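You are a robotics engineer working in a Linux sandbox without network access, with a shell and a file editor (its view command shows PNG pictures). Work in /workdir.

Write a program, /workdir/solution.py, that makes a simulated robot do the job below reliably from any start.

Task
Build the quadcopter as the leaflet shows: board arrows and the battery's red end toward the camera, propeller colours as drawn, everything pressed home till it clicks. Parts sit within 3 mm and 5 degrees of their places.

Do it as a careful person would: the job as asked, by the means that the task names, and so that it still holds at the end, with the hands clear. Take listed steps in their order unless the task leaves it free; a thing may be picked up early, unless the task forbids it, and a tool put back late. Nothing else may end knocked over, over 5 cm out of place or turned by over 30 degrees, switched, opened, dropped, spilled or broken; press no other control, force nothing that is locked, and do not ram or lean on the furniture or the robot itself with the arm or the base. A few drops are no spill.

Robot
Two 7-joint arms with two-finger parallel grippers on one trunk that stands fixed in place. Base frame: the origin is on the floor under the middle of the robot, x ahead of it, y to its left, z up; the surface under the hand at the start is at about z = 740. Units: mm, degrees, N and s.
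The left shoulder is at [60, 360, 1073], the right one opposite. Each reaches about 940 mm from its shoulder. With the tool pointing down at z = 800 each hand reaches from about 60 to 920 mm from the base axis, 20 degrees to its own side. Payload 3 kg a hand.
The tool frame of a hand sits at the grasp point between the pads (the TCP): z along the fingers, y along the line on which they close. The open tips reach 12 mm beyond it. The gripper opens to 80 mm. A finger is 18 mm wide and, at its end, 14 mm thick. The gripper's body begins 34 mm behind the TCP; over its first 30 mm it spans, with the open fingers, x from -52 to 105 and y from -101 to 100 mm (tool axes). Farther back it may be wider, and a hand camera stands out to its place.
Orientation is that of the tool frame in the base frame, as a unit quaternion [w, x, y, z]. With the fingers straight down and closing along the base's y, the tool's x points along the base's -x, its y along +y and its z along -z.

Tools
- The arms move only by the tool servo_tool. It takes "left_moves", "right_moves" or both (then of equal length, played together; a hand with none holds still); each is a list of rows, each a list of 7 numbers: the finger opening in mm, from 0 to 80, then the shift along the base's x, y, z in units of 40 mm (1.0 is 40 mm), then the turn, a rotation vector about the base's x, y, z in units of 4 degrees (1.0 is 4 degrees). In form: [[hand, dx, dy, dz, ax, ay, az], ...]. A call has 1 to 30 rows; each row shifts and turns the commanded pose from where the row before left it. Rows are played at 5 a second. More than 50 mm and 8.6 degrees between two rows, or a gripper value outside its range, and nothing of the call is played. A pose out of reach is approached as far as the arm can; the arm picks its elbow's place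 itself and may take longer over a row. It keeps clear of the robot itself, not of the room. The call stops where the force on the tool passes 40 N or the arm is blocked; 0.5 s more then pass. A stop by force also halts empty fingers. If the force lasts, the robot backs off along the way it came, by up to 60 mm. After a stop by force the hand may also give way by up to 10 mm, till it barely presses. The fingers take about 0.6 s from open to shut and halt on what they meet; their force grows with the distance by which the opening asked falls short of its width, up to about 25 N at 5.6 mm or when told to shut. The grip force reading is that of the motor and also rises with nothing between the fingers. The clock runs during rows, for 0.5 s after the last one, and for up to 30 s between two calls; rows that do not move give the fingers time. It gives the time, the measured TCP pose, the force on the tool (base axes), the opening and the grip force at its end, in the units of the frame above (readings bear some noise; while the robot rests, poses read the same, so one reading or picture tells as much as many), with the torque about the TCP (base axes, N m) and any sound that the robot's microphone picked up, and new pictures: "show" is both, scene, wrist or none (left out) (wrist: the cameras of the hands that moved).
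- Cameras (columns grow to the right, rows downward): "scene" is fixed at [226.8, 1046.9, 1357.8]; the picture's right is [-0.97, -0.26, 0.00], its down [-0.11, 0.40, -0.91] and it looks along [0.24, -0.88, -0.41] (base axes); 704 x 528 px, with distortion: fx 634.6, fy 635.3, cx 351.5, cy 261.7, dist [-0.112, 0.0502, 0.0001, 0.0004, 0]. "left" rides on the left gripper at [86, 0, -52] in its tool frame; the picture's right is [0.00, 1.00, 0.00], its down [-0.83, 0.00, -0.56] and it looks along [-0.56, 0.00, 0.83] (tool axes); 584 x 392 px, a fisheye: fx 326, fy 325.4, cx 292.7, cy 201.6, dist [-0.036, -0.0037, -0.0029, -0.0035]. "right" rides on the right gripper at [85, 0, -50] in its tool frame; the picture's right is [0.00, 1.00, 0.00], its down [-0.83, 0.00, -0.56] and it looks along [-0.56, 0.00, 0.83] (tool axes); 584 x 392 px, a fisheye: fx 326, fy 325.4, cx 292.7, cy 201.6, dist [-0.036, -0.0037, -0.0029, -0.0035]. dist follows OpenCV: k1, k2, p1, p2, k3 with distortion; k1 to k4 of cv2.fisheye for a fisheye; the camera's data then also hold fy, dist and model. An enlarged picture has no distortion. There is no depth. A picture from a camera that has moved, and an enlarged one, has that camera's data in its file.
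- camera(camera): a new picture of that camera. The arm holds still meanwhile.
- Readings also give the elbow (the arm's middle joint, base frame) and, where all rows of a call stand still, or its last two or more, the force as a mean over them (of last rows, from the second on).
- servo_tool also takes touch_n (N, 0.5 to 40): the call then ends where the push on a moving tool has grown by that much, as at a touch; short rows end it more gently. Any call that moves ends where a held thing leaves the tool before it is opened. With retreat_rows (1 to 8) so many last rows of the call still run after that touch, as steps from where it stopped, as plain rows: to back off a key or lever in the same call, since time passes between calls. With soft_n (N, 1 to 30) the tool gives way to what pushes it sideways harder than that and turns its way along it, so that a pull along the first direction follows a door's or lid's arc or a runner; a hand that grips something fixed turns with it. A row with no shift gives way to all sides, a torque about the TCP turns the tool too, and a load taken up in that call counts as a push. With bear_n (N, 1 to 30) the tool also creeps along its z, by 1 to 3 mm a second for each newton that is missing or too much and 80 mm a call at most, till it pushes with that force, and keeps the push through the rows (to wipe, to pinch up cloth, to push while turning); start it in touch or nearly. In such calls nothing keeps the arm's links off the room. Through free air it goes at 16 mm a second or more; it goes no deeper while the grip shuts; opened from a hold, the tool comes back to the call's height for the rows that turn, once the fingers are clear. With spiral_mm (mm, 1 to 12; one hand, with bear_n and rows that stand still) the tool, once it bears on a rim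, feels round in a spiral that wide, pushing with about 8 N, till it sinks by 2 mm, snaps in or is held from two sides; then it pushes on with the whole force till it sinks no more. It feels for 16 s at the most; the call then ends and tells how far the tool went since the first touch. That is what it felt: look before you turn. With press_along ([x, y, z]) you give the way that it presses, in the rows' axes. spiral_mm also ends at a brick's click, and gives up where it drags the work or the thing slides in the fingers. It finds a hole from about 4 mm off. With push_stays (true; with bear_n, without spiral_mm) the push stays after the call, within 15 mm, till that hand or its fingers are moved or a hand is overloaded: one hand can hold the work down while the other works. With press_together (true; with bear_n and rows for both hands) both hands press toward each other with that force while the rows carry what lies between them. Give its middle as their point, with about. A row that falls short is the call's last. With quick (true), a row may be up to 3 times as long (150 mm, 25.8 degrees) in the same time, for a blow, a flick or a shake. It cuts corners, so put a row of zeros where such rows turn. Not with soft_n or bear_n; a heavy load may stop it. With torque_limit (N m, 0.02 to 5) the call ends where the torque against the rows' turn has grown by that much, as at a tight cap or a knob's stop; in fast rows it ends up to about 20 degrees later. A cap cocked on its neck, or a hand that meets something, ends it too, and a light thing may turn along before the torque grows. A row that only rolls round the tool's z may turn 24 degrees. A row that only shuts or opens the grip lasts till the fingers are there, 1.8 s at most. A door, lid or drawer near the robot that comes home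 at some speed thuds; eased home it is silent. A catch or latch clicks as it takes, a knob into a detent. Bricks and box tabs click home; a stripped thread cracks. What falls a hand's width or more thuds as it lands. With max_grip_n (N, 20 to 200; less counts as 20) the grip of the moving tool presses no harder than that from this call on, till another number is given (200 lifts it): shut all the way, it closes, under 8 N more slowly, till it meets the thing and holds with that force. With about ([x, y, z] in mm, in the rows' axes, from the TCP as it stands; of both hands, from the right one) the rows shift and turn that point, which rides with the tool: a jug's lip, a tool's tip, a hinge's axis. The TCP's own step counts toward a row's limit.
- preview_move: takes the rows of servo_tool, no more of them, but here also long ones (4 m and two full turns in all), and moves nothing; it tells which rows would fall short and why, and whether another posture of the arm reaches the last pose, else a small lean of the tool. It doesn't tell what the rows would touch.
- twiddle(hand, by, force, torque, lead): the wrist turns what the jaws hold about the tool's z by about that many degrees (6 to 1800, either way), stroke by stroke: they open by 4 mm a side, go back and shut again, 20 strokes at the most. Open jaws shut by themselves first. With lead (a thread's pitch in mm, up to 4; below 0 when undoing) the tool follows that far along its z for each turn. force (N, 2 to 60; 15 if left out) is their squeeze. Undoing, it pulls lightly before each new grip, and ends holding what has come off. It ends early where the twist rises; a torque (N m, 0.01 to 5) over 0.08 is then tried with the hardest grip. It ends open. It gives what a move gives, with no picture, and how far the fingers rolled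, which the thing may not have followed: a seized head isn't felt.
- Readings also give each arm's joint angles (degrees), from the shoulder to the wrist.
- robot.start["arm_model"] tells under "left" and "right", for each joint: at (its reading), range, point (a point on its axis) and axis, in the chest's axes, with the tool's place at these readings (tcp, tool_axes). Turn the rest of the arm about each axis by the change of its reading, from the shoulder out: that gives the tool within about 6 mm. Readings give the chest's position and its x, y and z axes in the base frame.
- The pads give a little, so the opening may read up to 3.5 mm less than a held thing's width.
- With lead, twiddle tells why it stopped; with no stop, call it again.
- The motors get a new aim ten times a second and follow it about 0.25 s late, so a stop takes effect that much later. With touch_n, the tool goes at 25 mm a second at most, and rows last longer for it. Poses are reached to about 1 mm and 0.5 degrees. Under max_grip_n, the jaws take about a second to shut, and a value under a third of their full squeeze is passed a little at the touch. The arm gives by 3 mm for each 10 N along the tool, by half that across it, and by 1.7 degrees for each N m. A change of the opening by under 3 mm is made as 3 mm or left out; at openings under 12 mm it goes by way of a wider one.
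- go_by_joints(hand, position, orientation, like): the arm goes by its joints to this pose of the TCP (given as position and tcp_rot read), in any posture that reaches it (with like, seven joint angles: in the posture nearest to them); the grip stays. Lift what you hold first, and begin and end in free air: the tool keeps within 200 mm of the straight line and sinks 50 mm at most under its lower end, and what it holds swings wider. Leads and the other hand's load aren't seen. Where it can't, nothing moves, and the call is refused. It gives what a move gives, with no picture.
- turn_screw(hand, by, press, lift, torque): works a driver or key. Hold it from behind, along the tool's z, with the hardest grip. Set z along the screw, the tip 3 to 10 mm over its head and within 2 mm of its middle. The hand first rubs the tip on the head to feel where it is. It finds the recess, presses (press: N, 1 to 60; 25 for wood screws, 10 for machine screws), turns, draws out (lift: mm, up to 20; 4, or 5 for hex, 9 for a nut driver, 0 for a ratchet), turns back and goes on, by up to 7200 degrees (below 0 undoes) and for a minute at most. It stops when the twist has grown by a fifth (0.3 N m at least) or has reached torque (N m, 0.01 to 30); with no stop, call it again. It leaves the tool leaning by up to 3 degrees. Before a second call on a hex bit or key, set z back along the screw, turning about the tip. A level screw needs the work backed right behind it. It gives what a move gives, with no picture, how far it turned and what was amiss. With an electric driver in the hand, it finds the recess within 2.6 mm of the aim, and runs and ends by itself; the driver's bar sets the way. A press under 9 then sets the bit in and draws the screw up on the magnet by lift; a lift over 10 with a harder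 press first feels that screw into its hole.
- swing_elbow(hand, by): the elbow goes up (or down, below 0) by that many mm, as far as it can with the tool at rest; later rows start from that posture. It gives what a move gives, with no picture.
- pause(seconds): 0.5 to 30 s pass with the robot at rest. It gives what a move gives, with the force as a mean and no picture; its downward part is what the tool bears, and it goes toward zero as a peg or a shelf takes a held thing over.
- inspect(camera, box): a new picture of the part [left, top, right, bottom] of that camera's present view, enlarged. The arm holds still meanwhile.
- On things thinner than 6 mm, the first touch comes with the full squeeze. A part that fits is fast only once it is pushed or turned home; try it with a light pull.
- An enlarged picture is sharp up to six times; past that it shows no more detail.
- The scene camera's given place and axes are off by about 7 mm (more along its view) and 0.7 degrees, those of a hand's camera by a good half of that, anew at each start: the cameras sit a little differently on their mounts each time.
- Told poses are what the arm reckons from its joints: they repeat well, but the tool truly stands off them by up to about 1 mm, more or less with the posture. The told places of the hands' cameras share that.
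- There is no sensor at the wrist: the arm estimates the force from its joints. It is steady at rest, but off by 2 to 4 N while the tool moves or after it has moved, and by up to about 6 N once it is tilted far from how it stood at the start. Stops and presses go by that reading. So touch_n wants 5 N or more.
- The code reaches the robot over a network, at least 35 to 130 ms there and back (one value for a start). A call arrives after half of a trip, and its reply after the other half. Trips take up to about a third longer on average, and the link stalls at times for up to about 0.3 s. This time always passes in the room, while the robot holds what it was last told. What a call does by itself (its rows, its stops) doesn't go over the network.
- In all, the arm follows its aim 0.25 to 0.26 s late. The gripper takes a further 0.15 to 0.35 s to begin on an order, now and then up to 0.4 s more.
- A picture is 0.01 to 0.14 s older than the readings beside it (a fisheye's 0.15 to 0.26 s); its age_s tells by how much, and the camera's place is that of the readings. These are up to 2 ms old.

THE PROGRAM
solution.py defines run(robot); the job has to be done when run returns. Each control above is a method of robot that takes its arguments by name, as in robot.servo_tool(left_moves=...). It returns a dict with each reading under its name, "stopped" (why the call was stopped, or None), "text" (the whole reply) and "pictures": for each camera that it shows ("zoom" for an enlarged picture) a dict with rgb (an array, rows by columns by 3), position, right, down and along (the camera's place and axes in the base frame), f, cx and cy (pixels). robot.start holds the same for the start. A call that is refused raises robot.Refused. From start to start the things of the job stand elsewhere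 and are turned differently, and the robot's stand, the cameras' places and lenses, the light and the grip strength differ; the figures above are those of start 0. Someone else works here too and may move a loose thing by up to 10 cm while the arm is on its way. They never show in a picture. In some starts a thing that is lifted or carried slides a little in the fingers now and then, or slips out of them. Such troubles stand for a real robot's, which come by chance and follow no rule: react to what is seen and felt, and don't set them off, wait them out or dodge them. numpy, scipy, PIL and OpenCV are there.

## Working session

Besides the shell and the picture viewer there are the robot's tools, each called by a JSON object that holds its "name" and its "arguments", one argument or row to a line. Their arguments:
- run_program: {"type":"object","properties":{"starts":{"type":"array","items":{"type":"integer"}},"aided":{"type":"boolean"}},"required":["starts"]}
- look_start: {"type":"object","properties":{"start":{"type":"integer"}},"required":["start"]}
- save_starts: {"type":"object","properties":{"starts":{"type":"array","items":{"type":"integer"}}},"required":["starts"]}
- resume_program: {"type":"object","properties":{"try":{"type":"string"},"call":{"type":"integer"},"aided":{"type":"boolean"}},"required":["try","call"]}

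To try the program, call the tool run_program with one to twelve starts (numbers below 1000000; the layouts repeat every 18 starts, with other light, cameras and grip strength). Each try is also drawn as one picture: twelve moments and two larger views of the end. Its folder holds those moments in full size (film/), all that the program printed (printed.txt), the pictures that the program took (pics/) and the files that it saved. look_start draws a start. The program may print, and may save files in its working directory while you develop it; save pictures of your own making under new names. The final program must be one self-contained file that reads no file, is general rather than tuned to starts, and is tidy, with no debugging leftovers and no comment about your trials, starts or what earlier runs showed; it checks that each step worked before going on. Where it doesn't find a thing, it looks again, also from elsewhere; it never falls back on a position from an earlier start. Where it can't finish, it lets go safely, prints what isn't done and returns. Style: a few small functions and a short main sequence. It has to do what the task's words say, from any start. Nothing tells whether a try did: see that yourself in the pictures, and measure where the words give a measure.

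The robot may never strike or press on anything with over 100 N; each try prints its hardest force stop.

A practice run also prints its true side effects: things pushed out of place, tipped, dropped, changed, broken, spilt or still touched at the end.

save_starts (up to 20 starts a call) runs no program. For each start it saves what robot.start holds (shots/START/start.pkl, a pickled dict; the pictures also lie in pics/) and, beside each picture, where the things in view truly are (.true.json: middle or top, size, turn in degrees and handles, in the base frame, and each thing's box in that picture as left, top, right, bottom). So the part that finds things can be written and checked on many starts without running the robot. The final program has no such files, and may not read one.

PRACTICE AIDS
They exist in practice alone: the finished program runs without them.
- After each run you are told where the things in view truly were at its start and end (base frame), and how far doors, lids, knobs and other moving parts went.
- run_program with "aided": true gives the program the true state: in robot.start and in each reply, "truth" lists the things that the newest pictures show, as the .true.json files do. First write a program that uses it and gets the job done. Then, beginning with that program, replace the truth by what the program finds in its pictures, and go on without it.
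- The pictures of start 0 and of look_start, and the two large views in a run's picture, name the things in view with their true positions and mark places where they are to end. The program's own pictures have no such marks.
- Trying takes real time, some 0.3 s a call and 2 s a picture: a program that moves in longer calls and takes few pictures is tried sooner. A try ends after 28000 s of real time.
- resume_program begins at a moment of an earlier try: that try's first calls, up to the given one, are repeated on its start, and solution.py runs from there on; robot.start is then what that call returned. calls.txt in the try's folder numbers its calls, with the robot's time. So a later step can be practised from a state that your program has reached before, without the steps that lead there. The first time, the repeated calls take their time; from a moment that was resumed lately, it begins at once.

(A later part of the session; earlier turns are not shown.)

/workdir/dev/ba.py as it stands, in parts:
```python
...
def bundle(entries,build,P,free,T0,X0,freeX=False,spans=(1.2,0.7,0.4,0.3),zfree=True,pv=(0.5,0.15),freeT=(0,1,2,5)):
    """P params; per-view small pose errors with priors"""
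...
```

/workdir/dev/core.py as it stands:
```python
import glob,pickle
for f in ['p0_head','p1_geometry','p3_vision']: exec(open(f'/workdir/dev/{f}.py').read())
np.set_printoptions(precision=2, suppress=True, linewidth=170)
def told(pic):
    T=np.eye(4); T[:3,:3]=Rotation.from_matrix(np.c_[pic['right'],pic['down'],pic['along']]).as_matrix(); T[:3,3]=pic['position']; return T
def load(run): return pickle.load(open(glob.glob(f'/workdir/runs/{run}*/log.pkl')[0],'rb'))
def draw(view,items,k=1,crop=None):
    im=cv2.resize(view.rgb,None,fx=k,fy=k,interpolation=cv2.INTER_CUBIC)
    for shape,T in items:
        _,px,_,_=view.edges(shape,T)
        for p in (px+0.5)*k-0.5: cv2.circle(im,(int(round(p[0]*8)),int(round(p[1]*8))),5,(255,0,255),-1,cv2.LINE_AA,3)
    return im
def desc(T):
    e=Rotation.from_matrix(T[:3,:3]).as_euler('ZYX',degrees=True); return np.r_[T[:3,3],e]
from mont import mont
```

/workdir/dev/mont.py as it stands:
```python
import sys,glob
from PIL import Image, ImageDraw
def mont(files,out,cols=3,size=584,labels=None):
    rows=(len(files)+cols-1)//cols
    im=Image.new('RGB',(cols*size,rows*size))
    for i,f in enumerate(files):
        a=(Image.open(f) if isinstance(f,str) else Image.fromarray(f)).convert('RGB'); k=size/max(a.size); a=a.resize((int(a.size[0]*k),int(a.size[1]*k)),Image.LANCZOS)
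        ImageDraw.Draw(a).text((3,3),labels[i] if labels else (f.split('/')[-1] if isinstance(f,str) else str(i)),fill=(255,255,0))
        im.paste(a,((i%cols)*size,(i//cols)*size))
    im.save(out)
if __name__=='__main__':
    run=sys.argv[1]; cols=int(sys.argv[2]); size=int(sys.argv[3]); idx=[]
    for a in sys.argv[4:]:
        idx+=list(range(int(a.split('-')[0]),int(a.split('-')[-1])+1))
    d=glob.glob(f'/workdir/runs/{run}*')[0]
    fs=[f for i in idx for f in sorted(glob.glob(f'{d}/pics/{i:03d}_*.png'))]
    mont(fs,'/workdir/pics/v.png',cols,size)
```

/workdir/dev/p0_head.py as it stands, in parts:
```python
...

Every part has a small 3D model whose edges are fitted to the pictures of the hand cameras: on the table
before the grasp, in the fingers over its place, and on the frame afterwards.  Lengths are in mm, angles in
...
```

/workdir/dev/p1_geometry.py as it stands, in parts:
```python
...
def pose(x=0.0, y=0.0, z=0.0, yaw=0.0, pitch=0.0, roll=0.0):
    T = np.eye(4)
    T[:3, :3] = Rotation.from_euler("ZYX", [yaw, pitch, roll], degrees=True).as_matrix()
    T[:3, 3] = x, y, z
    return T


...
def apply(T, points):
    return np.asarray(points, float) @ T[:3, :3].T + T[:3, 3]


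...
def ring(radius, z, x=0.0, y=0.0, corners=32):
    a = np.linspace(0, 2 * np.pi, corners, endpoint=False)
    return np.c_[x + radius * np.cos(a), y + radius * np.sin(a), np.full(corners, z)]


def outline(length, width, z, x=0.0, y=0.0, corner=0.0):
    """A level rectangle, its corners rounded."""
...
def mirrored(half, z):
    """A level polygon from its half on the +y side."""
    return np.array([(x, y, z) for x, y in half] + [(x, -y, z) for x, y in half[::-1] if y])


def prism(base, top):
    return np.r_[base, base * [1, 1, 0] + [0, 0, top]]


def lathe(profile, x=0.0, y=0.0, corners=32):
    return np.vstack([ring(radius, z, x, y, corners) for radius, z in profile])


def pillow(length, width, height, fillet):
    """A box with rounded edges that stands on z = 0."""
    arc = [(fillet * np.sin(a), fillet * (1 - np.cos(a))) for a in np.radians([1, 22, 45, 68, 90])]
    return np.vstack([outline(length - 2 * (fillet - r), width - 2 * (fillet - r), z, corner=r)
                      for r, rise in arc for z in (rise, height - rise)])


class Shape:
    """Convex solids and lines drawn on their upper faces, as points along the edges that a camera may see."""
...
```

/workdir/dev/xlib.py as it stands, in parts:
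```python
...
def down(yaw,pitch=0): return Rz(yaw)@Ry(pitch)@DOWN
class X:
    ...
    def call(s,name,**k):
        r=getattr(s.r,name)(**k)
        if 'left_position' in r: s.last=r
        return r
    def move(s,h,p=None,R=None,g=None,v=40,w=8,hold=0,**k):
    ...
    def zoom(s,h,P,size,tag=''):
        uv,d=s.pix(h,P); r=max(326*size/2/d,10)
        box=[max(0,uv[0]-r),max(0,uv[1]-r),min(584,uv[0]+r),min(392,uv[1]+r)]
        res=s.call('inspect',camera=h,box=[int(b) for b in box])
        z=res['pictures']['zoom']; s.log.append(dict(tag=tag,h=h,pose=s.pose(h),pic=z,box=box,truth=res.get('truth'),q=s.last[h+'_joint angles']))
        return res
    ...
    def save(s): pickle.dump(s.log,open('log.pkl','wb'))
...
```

View /workdir/pics/v.png

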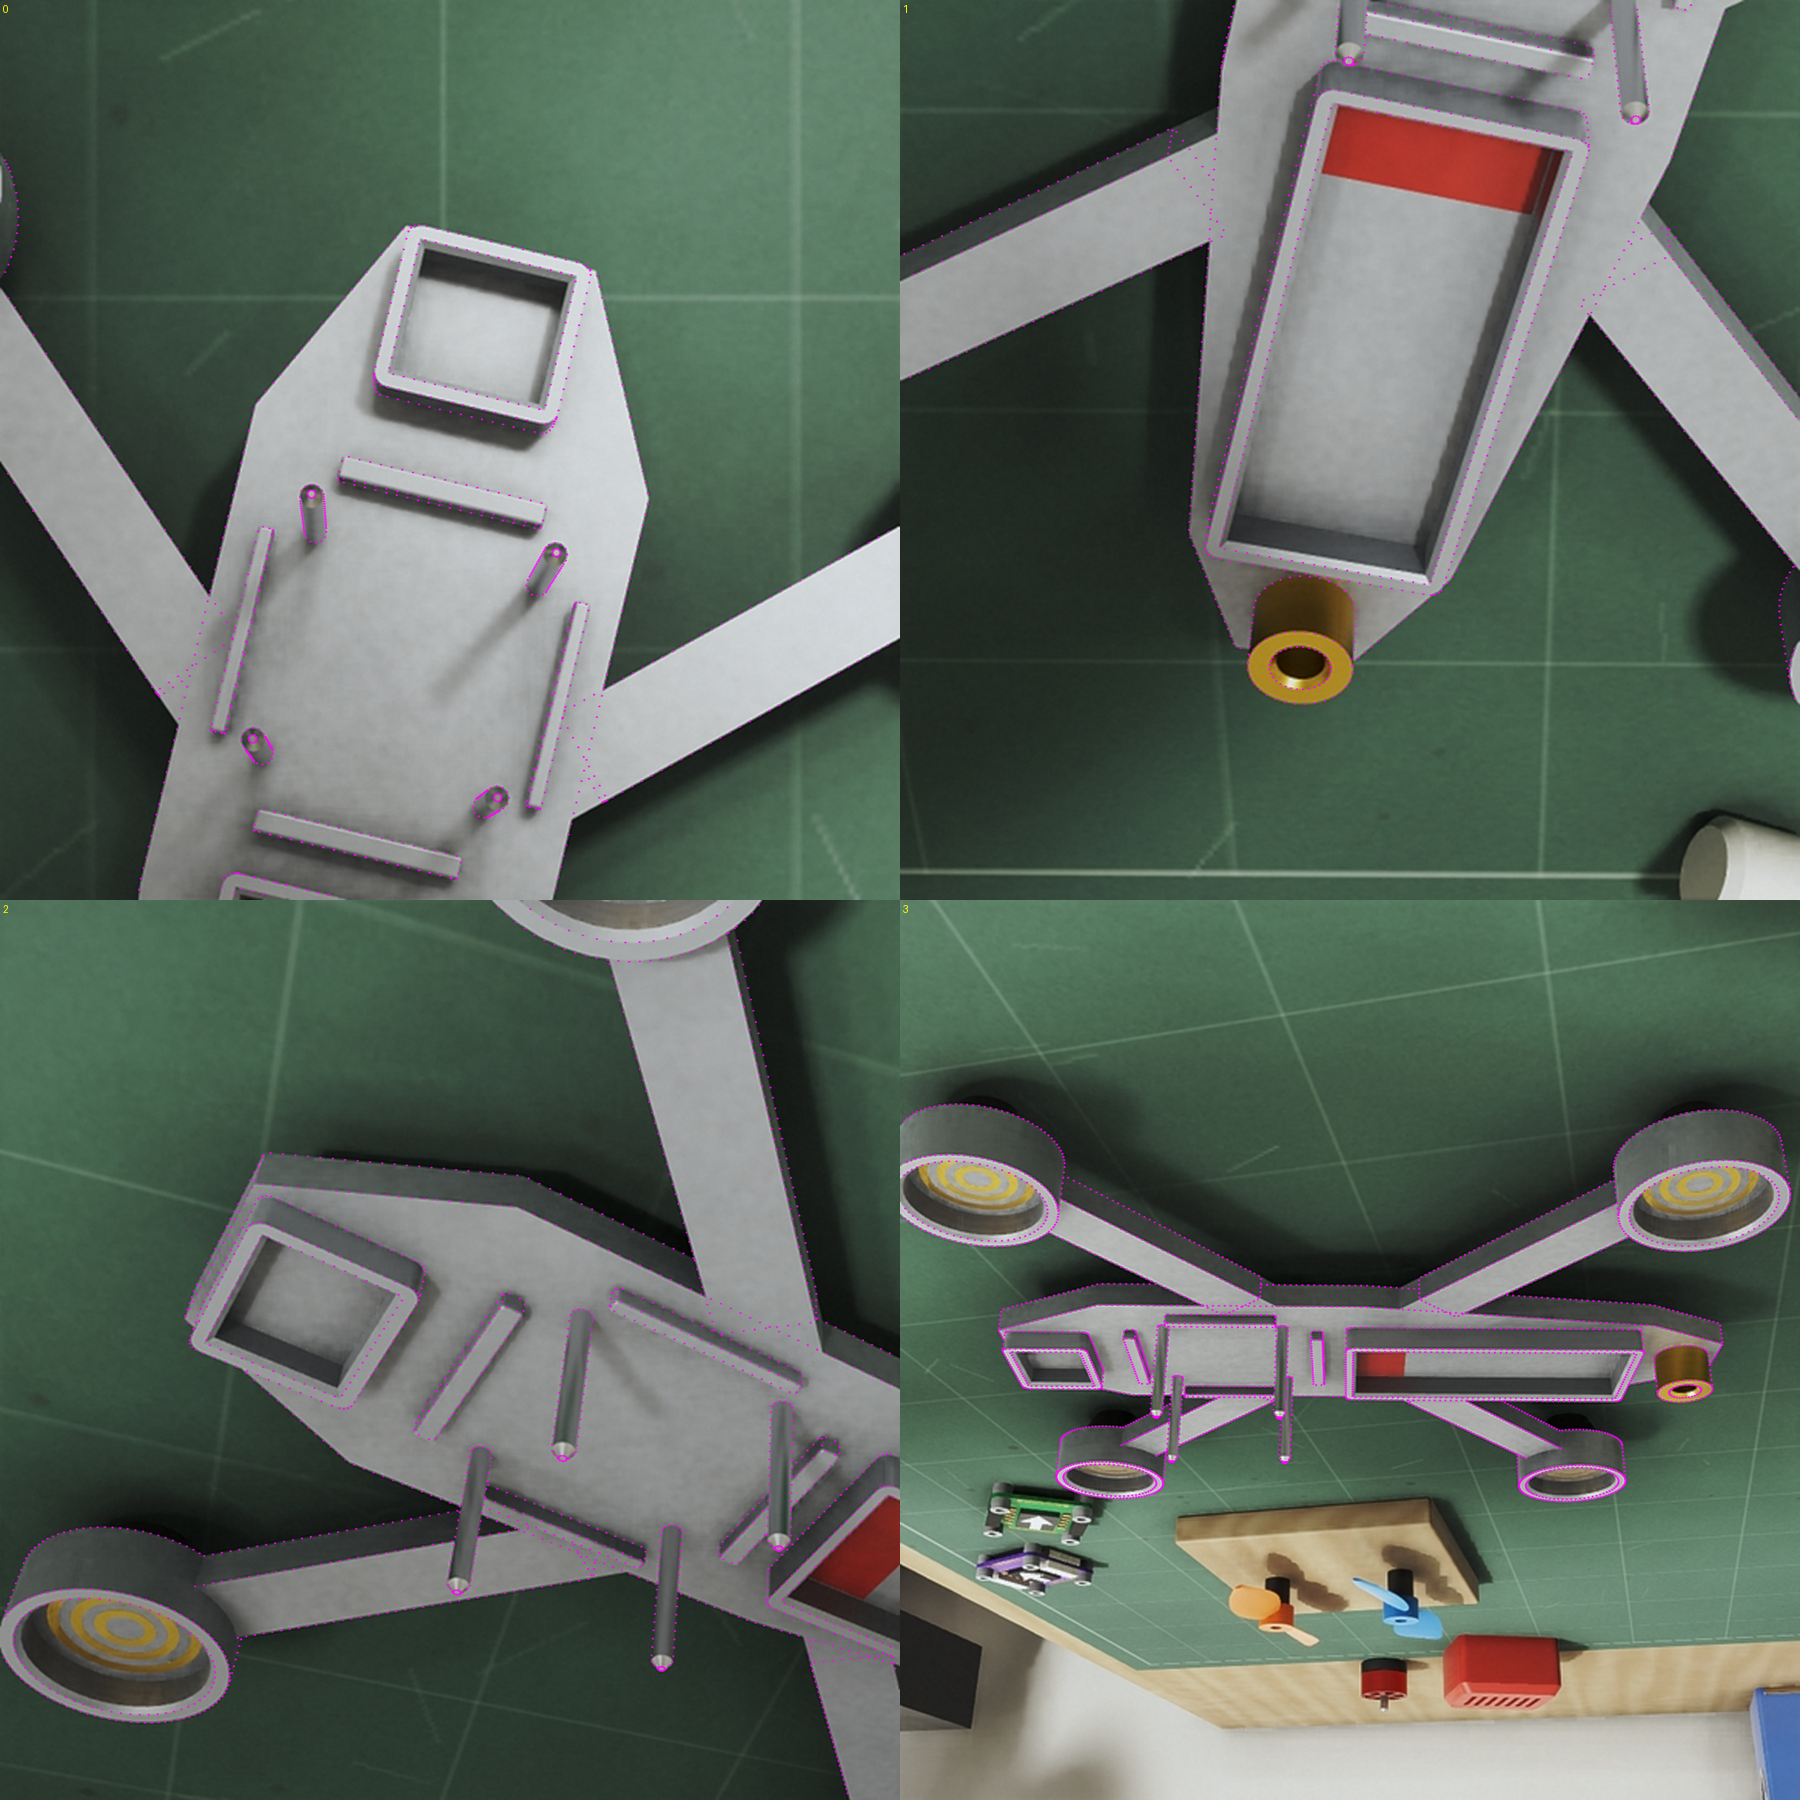

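```bash
cd /workdir/dev; cat > b3.py <<'E'
from ba import *
import sys
E=load('004'); XL=pickle.load(open('frame.pkl','rb'))[2]
def G(p): return type('P',(),p)
def board(p):
    g=G(p); S=[prism(outline(g.w,g.w,g.p0,corner=3.6),g.p1), prism(outline(g.c,g.c,g.p1),g.cz)]; Ls=[]
    for sx in(1,-1):
        S.append(prism(outline(g.kl,g.kw,g.k0,y=sx*g.ky),g.k1))
        for sy in (1,-1):
            S.append(prism(ring(g.r,0,sx*15.25,sy*15.25,24),g.h)); Ls.append(ring(g.ri,g.h,sx*15.25,sy*15.25,16))
    Ls.append(mirrored([(g.a0,0),(g.a1,g.a2),(g.a1,g.a3),(g.a4,g.a3)],g.cz))
    return Shape(S,Ls,0.7)
PB=dict(w=37.5,p0=4.2,p1=5.8,c=14.5,cz=7.5,kl=17.5,kw=5.5,ky=16,k0=0.5,k1=9.5,r=3.6,h=10,ri=1.7,a0=7,a1=-0.8,a2=6,a3=2,a4=-6.5)
def canopy(p):
    g=G(p); S=[np.r_[prism(outline(g.l,g.w,0,corner=g.c),g.z1),outline(g.l2,g.w2,g.z2,corner=g.c2)]]
    Ls=[outline(g.sw,g.sl,g.z2,x=i*g.sp,corner=g.sw/2-0.05) for i in range(-3,4)]
    return Shape(S,Ls,0.7)
PC=dict(l=57,w=48,c=4.5,z1=27,l2=50,w2=43,z2=31,c2=5,sw=2.8,sl=24,sp=5.8)
def motor(p):
    g=G(p); return Shape([prism(ring(g.r0,0),g.z0),prism(ring(g.r,g.z0),g.z1),lathe([(g.sr,g.z1),(g.sr,g.z2),(g.sr2,g.z3)],corners=16)],[],0.7)
PM=dict(r0=14,r=14,z0=6,z1=20,sr=2.5,z2=28,sr2=1.5,z3=29)
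def camera(p):
    g=G(p); return Shape([pillow(g.l,g.w,g.h,g.f),apply(pose(z=g.lz,pitch=90),lathe([(g.r0,g.l/2),(g.r,g.x1),(g.r,g.x2)]))],[],0.7)
PK=dict(l=16,w=19,h=22,f=1,lz=13,r0=5.5,r=6.5,x1=12,x2=19)
def battery(p):
    g=G(p); return Shape([pillow(g.l,g.w,g.h,g.f)],[np.array([[g.x,-11,g.h],[g.x,11,g.h]])],0.7)
PT=dict(l=70,w=26,h=21,f=1.5,x=24)
def aerial(p):
    g=G(p); return Shape([lathe([(g.r0,0),(g.r1,g.z0),(g.r1,g.z1)]),prism(ring(g.r2,g.z1),g.z2),prism(ring(g.r3,g.z2),g.z3),lathe([(g.r4,g.z3),(g.r5,g.z4),(g.r5,g.z5),(g.r6,g.z6)])],[],0.7)
PA=dict(r0=2.2,r1=3,z0=1,z1=8,r2=5,z2=16,r3=2.2,z3=50,r4=5,r5=9,z4=54,z5=68,r6=7,z6=71)
def hub(p):
    g=G(p); return Shape([prism(ring(g.r,0),g.h),prism(ring(g.pr,-g.ph),0)],[ring(g.ri,g.h)],0.7)
PH=dict(r=7,h=9,pr=4.5,ph=12,ri=2.6)
def socket(p):
    g=G(p); return Shape([prism(ring(g.r,0),g.h)],[ring(g.ri,g.h)],0.7)
PS=dict(r=9,h=12,ri=4.2)
if __name__=='__main__':
  ims=[]
  XR=np.eye(4)
  for name,b,P,idx,T0,fix in [('green',board,PB,range(0,4),pose(452,-18,740,57),[]),('purple',board,PB,range(4,8),pose(416,-89,740,112),[]),
   ('canopy',canopy,PC,range(12,16),pose(598,-303,740,-21),[]),('motor',motor,PM,range(16,19),pose(525,-331,740),[]),
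   ('camera',camera,PK,range(19,23),pose(804,-101,740,58)@pose(-5.5),[]),('battery',battery,PT,range(23,27),pose(523,303,740,169),[]),
   ('aerial',aerial,PA,range(27,31),pose(775,187,747,68.5)@pose(pitch=-85)@pose(z=-35.5),[]),('hub',hub,PH,range(8,12),pose(525,-104,764),[]),('socket',socket,PS,range(31,34),pose(737,350.5,752),[])]:
    print('==',name); e=[E[i] for i in idx]; X=XL if e[0]['h']=='left' else XR
    fT=(0,1,2,3,4) if name=='aerial' else (0,1,2,5)
    import io,contextlib
    with contextlib.redirect_stdout(io.StringIO()):
        Q,T,X,V=bundle(e,b,P,[],T0,X,name=='green',spans=(5,3,2,1),freeT=fT,pv=(1.5,0.2))
    Q,T,X,V=bundle(e,b,P,[k for k in P if k not in fix],T,X,name=='green',spans=(1.5,1.0,0.6,0.4,0.25),freeT=fT,pv=(0.4,0.1))
    if name=='green': XR=X
    ims+=[draw(V[i],[(b(Q),T)],2) for i in (1,-1)]
  mont(ims[:2]+ims[4:],'../pics/v.png',4,480)
E
time python3 b3.py | grep -v '^ \['
```

```text
== green
{'w': 38.05, 'p0': 5.5, 'p1': 5.49, 'c': 14.8, 'cz': 8.57, 'kl': 17.93, 'kw': 5.32, 'ky': 16.13, 'k0': 1.28, 'k1': 9.3, 'r': 3.7, 'h': 9.81, 'ri': 1.7, 'a0': 8.37, 'a1': -0.12, 'a2': 6.37, 'a3': 2.09, 'a4': -8.07}
T [451.89 -19.07 742.85  57.48   0.    -0.  ] X [-0.51  4.03 -3.99  0.19  0.08 -0.29]
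view err [[-0.09  0.01 -0.02 -0.   -0.02  0.  ]
== purple
{'w': 38.14, 'p0': 5.74, 'p1': 5.75, 'c': 14.99, 'cz': 8.29, 'kl': 18.13, 'kw': 5.82, 'ky': 16.18, 'k0': 1.05, 'k1': 8.79, 'r': 3.7, 'h': 9.96, 'ri': 1.7, 'a0': 8.62, 'a1': -0.1, 'a2': 6.47, 'a3': 2.12, 'a4': -8.1}
T [416.01 -89.69 742.33 112.55   0.     0.  ] X [-0.51  4.03 -3.99  0.19  0.08 -0.29]
view err [[-0.04  0.07  0.14 -0.02 -0.02 -0.03]
== canopy
{'l': 57.4, 'w': 47.8, 'c': 3.88, 'z1': 25.46, 'l2': 49.01, 'w2': 42.04, 'z2': 29.85, 'c2': 4.24, 'sw': 3.25, 'sl': 23.42, 'sp': 5.91}
T [ 595.12 -304.14  746.36  -20.53   -0.      0.  ] X [-0.51  4.03 -3.99  0.19  0.08 -0.29]
view err [[ 0.01  0.01  0.05 -0.03 -0.01 -0.03]
== motor
{'r0': 13.92, 'r': 13.94, 'z0': 6.84, 'z1': 19.49, 'sr': 2.46, 'z2': 27.45, 'sr2': 1.48, 'z3': 28.71}
T [ 525.03 -331.86  741.19    3.39   -0.     -0.  ] X [-0.51  4.03 -3.99  0.19  0.08 -0.29]
view err [[-0.02  0.1   0.19 -0.02 -0.01  0.  ]
== camera
{'l': 16.21, 'w': 18.94, 'h': 22.34, 'f': 1.02, 'lz': 14.06, 'r0': 5.42, 'r': 6.5, 'x1': 12.28, 'x2': 19.44}
T [ 800.43 -106.14  740.18   58.02    0.     -0.  ] X [-0.51  4.03 -3.99  0.19  0.08 -0.29]
view err [[-0.11  0.07 -0.17 -0.01 -0.03  0.  ]
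== battery
{'l': 70.05, 'w': 26.16, 'h': 21.02, 'f': 1.92, 'x': 23.68}
T [522.74 302.45 740.13 168.91   0.    -0.  ] X [ 0.68 -0.87  0.76  0.47 -0.13 -0.07]
view err [[ 0.01  0.07 -0.03 -0.02  0.   -0.04]
== aerial
{'r0': 3.0, 'r1': 3.01, 'z0': 1.0, 'z1': 7.98, 'r2': 5.17, 'z2': 16.15, 'r3': 2.19, 'z3': 49.99, 'r4': 4.98, 'r5': 9.08, 'z4': 54.06, 'z5': 68.15, 'r6': 7.04, 'z6': 70.19}
T [790.8  216.78 744.74  68.61 -85.49  -5.46] X [ 0.68 -0.87  0.76  0.47 -0.13 -0.07]
view err [[ 0.05 -0.08 -0.03  0.02  0.01  0.02]
== hub
{'r': 7.61, 'h': 9.21, 'pr': 5.44, 'ph': 12.08, 'ri': 2.52}
T [ 524.73 -104.47  764.35    0.56    0.      0.  ] X [-0.51  4.03 -3.99  0.19  0.08 -0.29]
view err [[-0.08  0.05 -0.01 -0.02 -0.02 -0.  ]
== socket
{'r': 8.03, 'h': 11.97, 'ri': 3.23}
T [737.85 349.55 752.25   0.8   -0.     0.  ] X [ 0.68 -0.87  0.76  0.47 -0.13 -0.07]
view err [[-0.01 -0.01 -0.02  0.01 -0.   -0.  ]
real	0m16.202s
user	0m25.630s
sys	0m0.998s
```

View /workdir/pics/v.png

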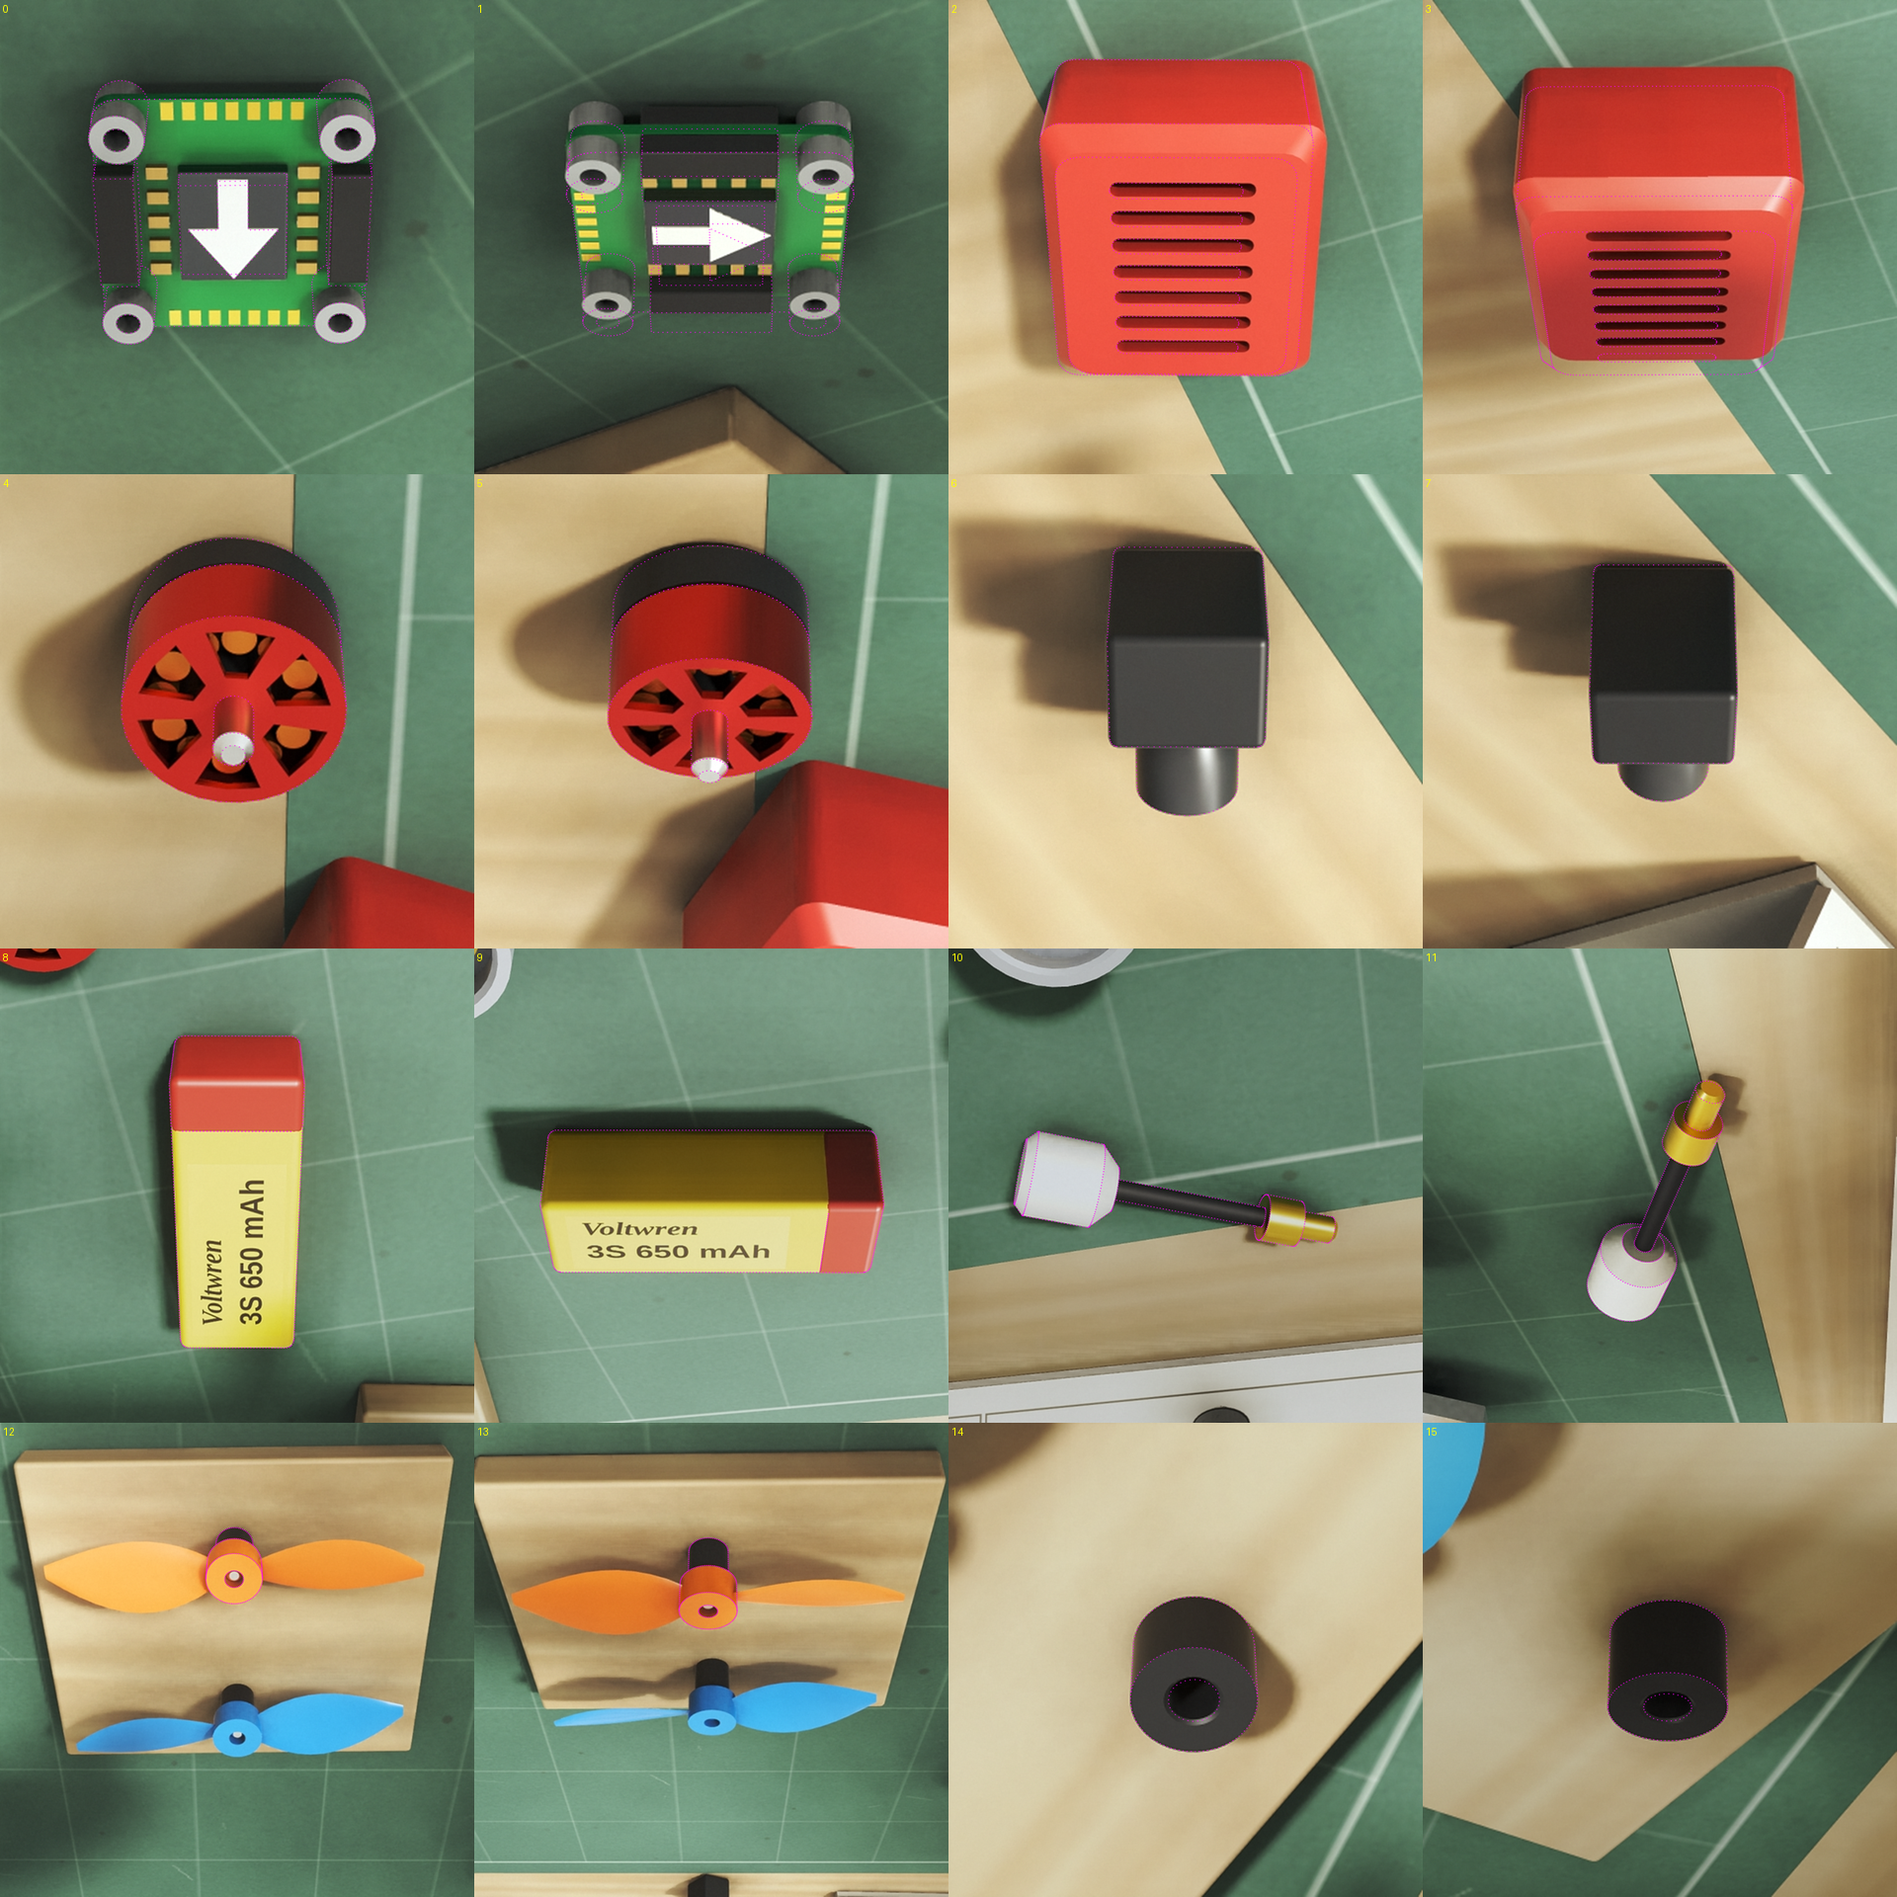

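```bash
cd /workdir/dev; cat > map0.py <<'E'
from core import *
import json
def projscene(pic,P):
    T=told(pic); q=(P-T[:3,3])@T[:3,:3]; xy=q[...,:2]/np.maximum(q[...,2:],1); r2=(xy**2).sum(-1,keepdims=True); k=pic['dist']
    return xy*(1+k[0]*np.minimum(r2,1)+k[1]*np.minimum(r2,1)**2)*[pic['f'],pic['fy']]+[pic['cx'],pic['cy']]
ims=[]
X,Y=np.meshgrid(np.arange(1200,200,-3.),np.arange(700,-800,-3.),indexing='ij'); P=np.stack([X,Y,0*X+740],-1)
for s in range(18):
    d=pickle.load(open(f'../shots/{s}/start.pkl','rb'))['pictures']
    uv=projscene(d['scene'],P).astype(np.float32); im=cv2.remap(d['scene']['rgb'],uv[...,0],uv[...,1],cv2.INTER_LINEAR)
    for x in range(300,1200,100):
        for y in range(-700,700,100): cv2.circle(im,(int((700-y)/3),int((1200-x)/3)),2 if y and x!=700 else 3,(255,0,255),-1)
    cv2.putText(im,str(s),(5,20),0,0.7,(255,255,0),2); ims.append(im)
ims+=[ims[0]*0]*2
cv2.imwrite('../pics/v.png',np.vstack([np.hstack(ims[i:i+4]) for i in range(0,20,4)])[...,::-1])
E
python3 map0.py
```

```text
(no output)
```

View /workdir/pics/v.png

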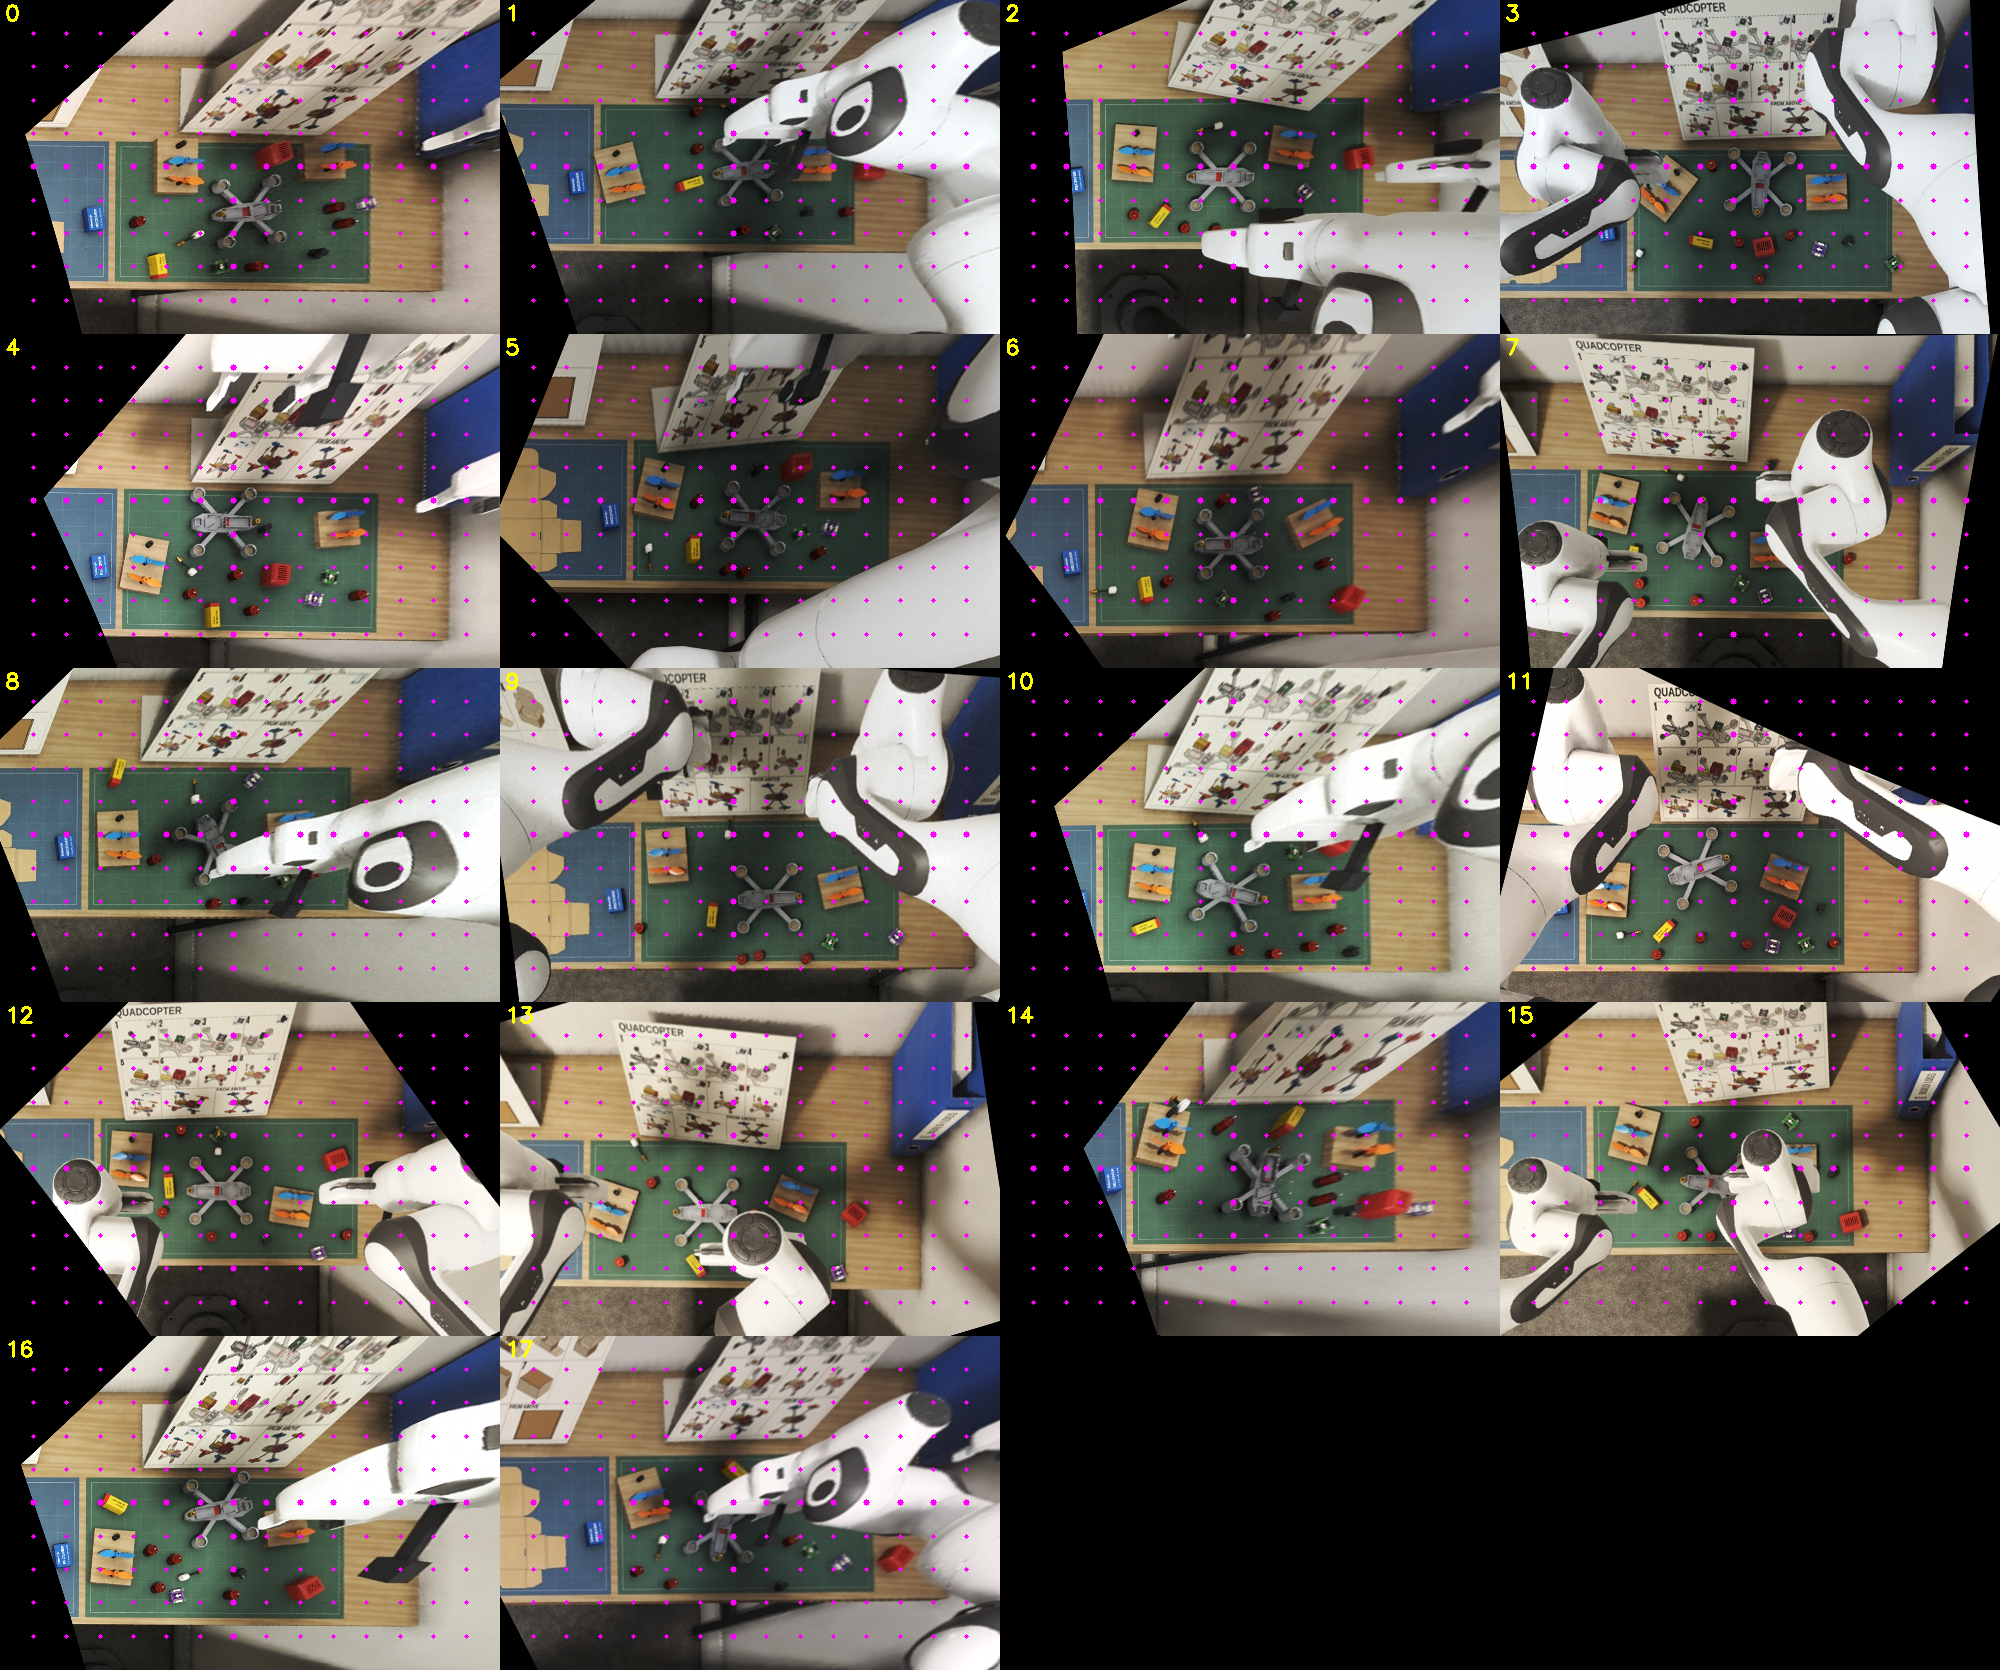

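```bash
cd /workdir/dev; cat > e3.py <<'E'
def run(robot):
    x=X(robot)
    x.move('left',[450,350,1050],down(0))
    x.move('right',[500,-100,1000],down(0))
    p0=x.pose('right')[0]
    def row(d,n=1,**k):
        r=x.call('servo_tool',right_moves=[[x.grip['right'],d[0]/40,d[1]/40,d[2]/40,0,0,0]]*n,**k); print(d,n,x.pose('right')[0]-p0,r['clock'],r['right_wrist_force'],r['right_tcp_rot'])
    for i in range(3): row([0,0,0])
    for i in range(6): row([0.2,0,0])
    for i in range(4): row([0,0.5,0])
    for i in range(4): row([0,0,-0.3])
    row([0,0,0],5); row([10,0,0]); row([0,0,0],3); row([-10,0,0]); row([0,0,0],3)
    for P,pitch in [([840,-360,760],0),([850,-360,760],0),([860,-360,760],0),([870,-360,760],0),([900,-360,760],-20),([920,-360,760],-20),([940,-360,760],-40),([950,-360,760],-50),([280,-300,760],0),([330,-300,760],-20)]:
        p,R=x.pose('right'); a=Rot.from_matrix(down(0,pitch)@R.T).as_rotvec(degrees=True)
        r=robot.preview_move(right_moves=[[80,*map(float,(P-p)/40),*map(float,a/4)]]); print(P,pitch,r['text'][:300])
    print(r.keys())
    x.move('right',[500,-100,1000],down(0))
    x.move('left',[500,220,1000],down(-90,-50))
    x.zoom('left',[490,-100,1060],330,'side')
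    x.zoom('left',[500,-100,1010],100,'side')
    x.move('right',[500,-100,1000],down(-90),g=30)
    x.zoom('left',[500,-100,1060],330,'front')
    x.zoom('left',[500,-100,1010],100,'front')
    x.zoom('right',[500,-100,1000],80,'own')
    r=x.move('right',g=0,hold=3); print(r['right_grip_width'],r['right_finger_force'])
    x.zoom('right',[500,-100,1000],80,'own')
    x.save()
E
cat xlib.py e3.py > ../solution.py
```

```text
(no output)
```

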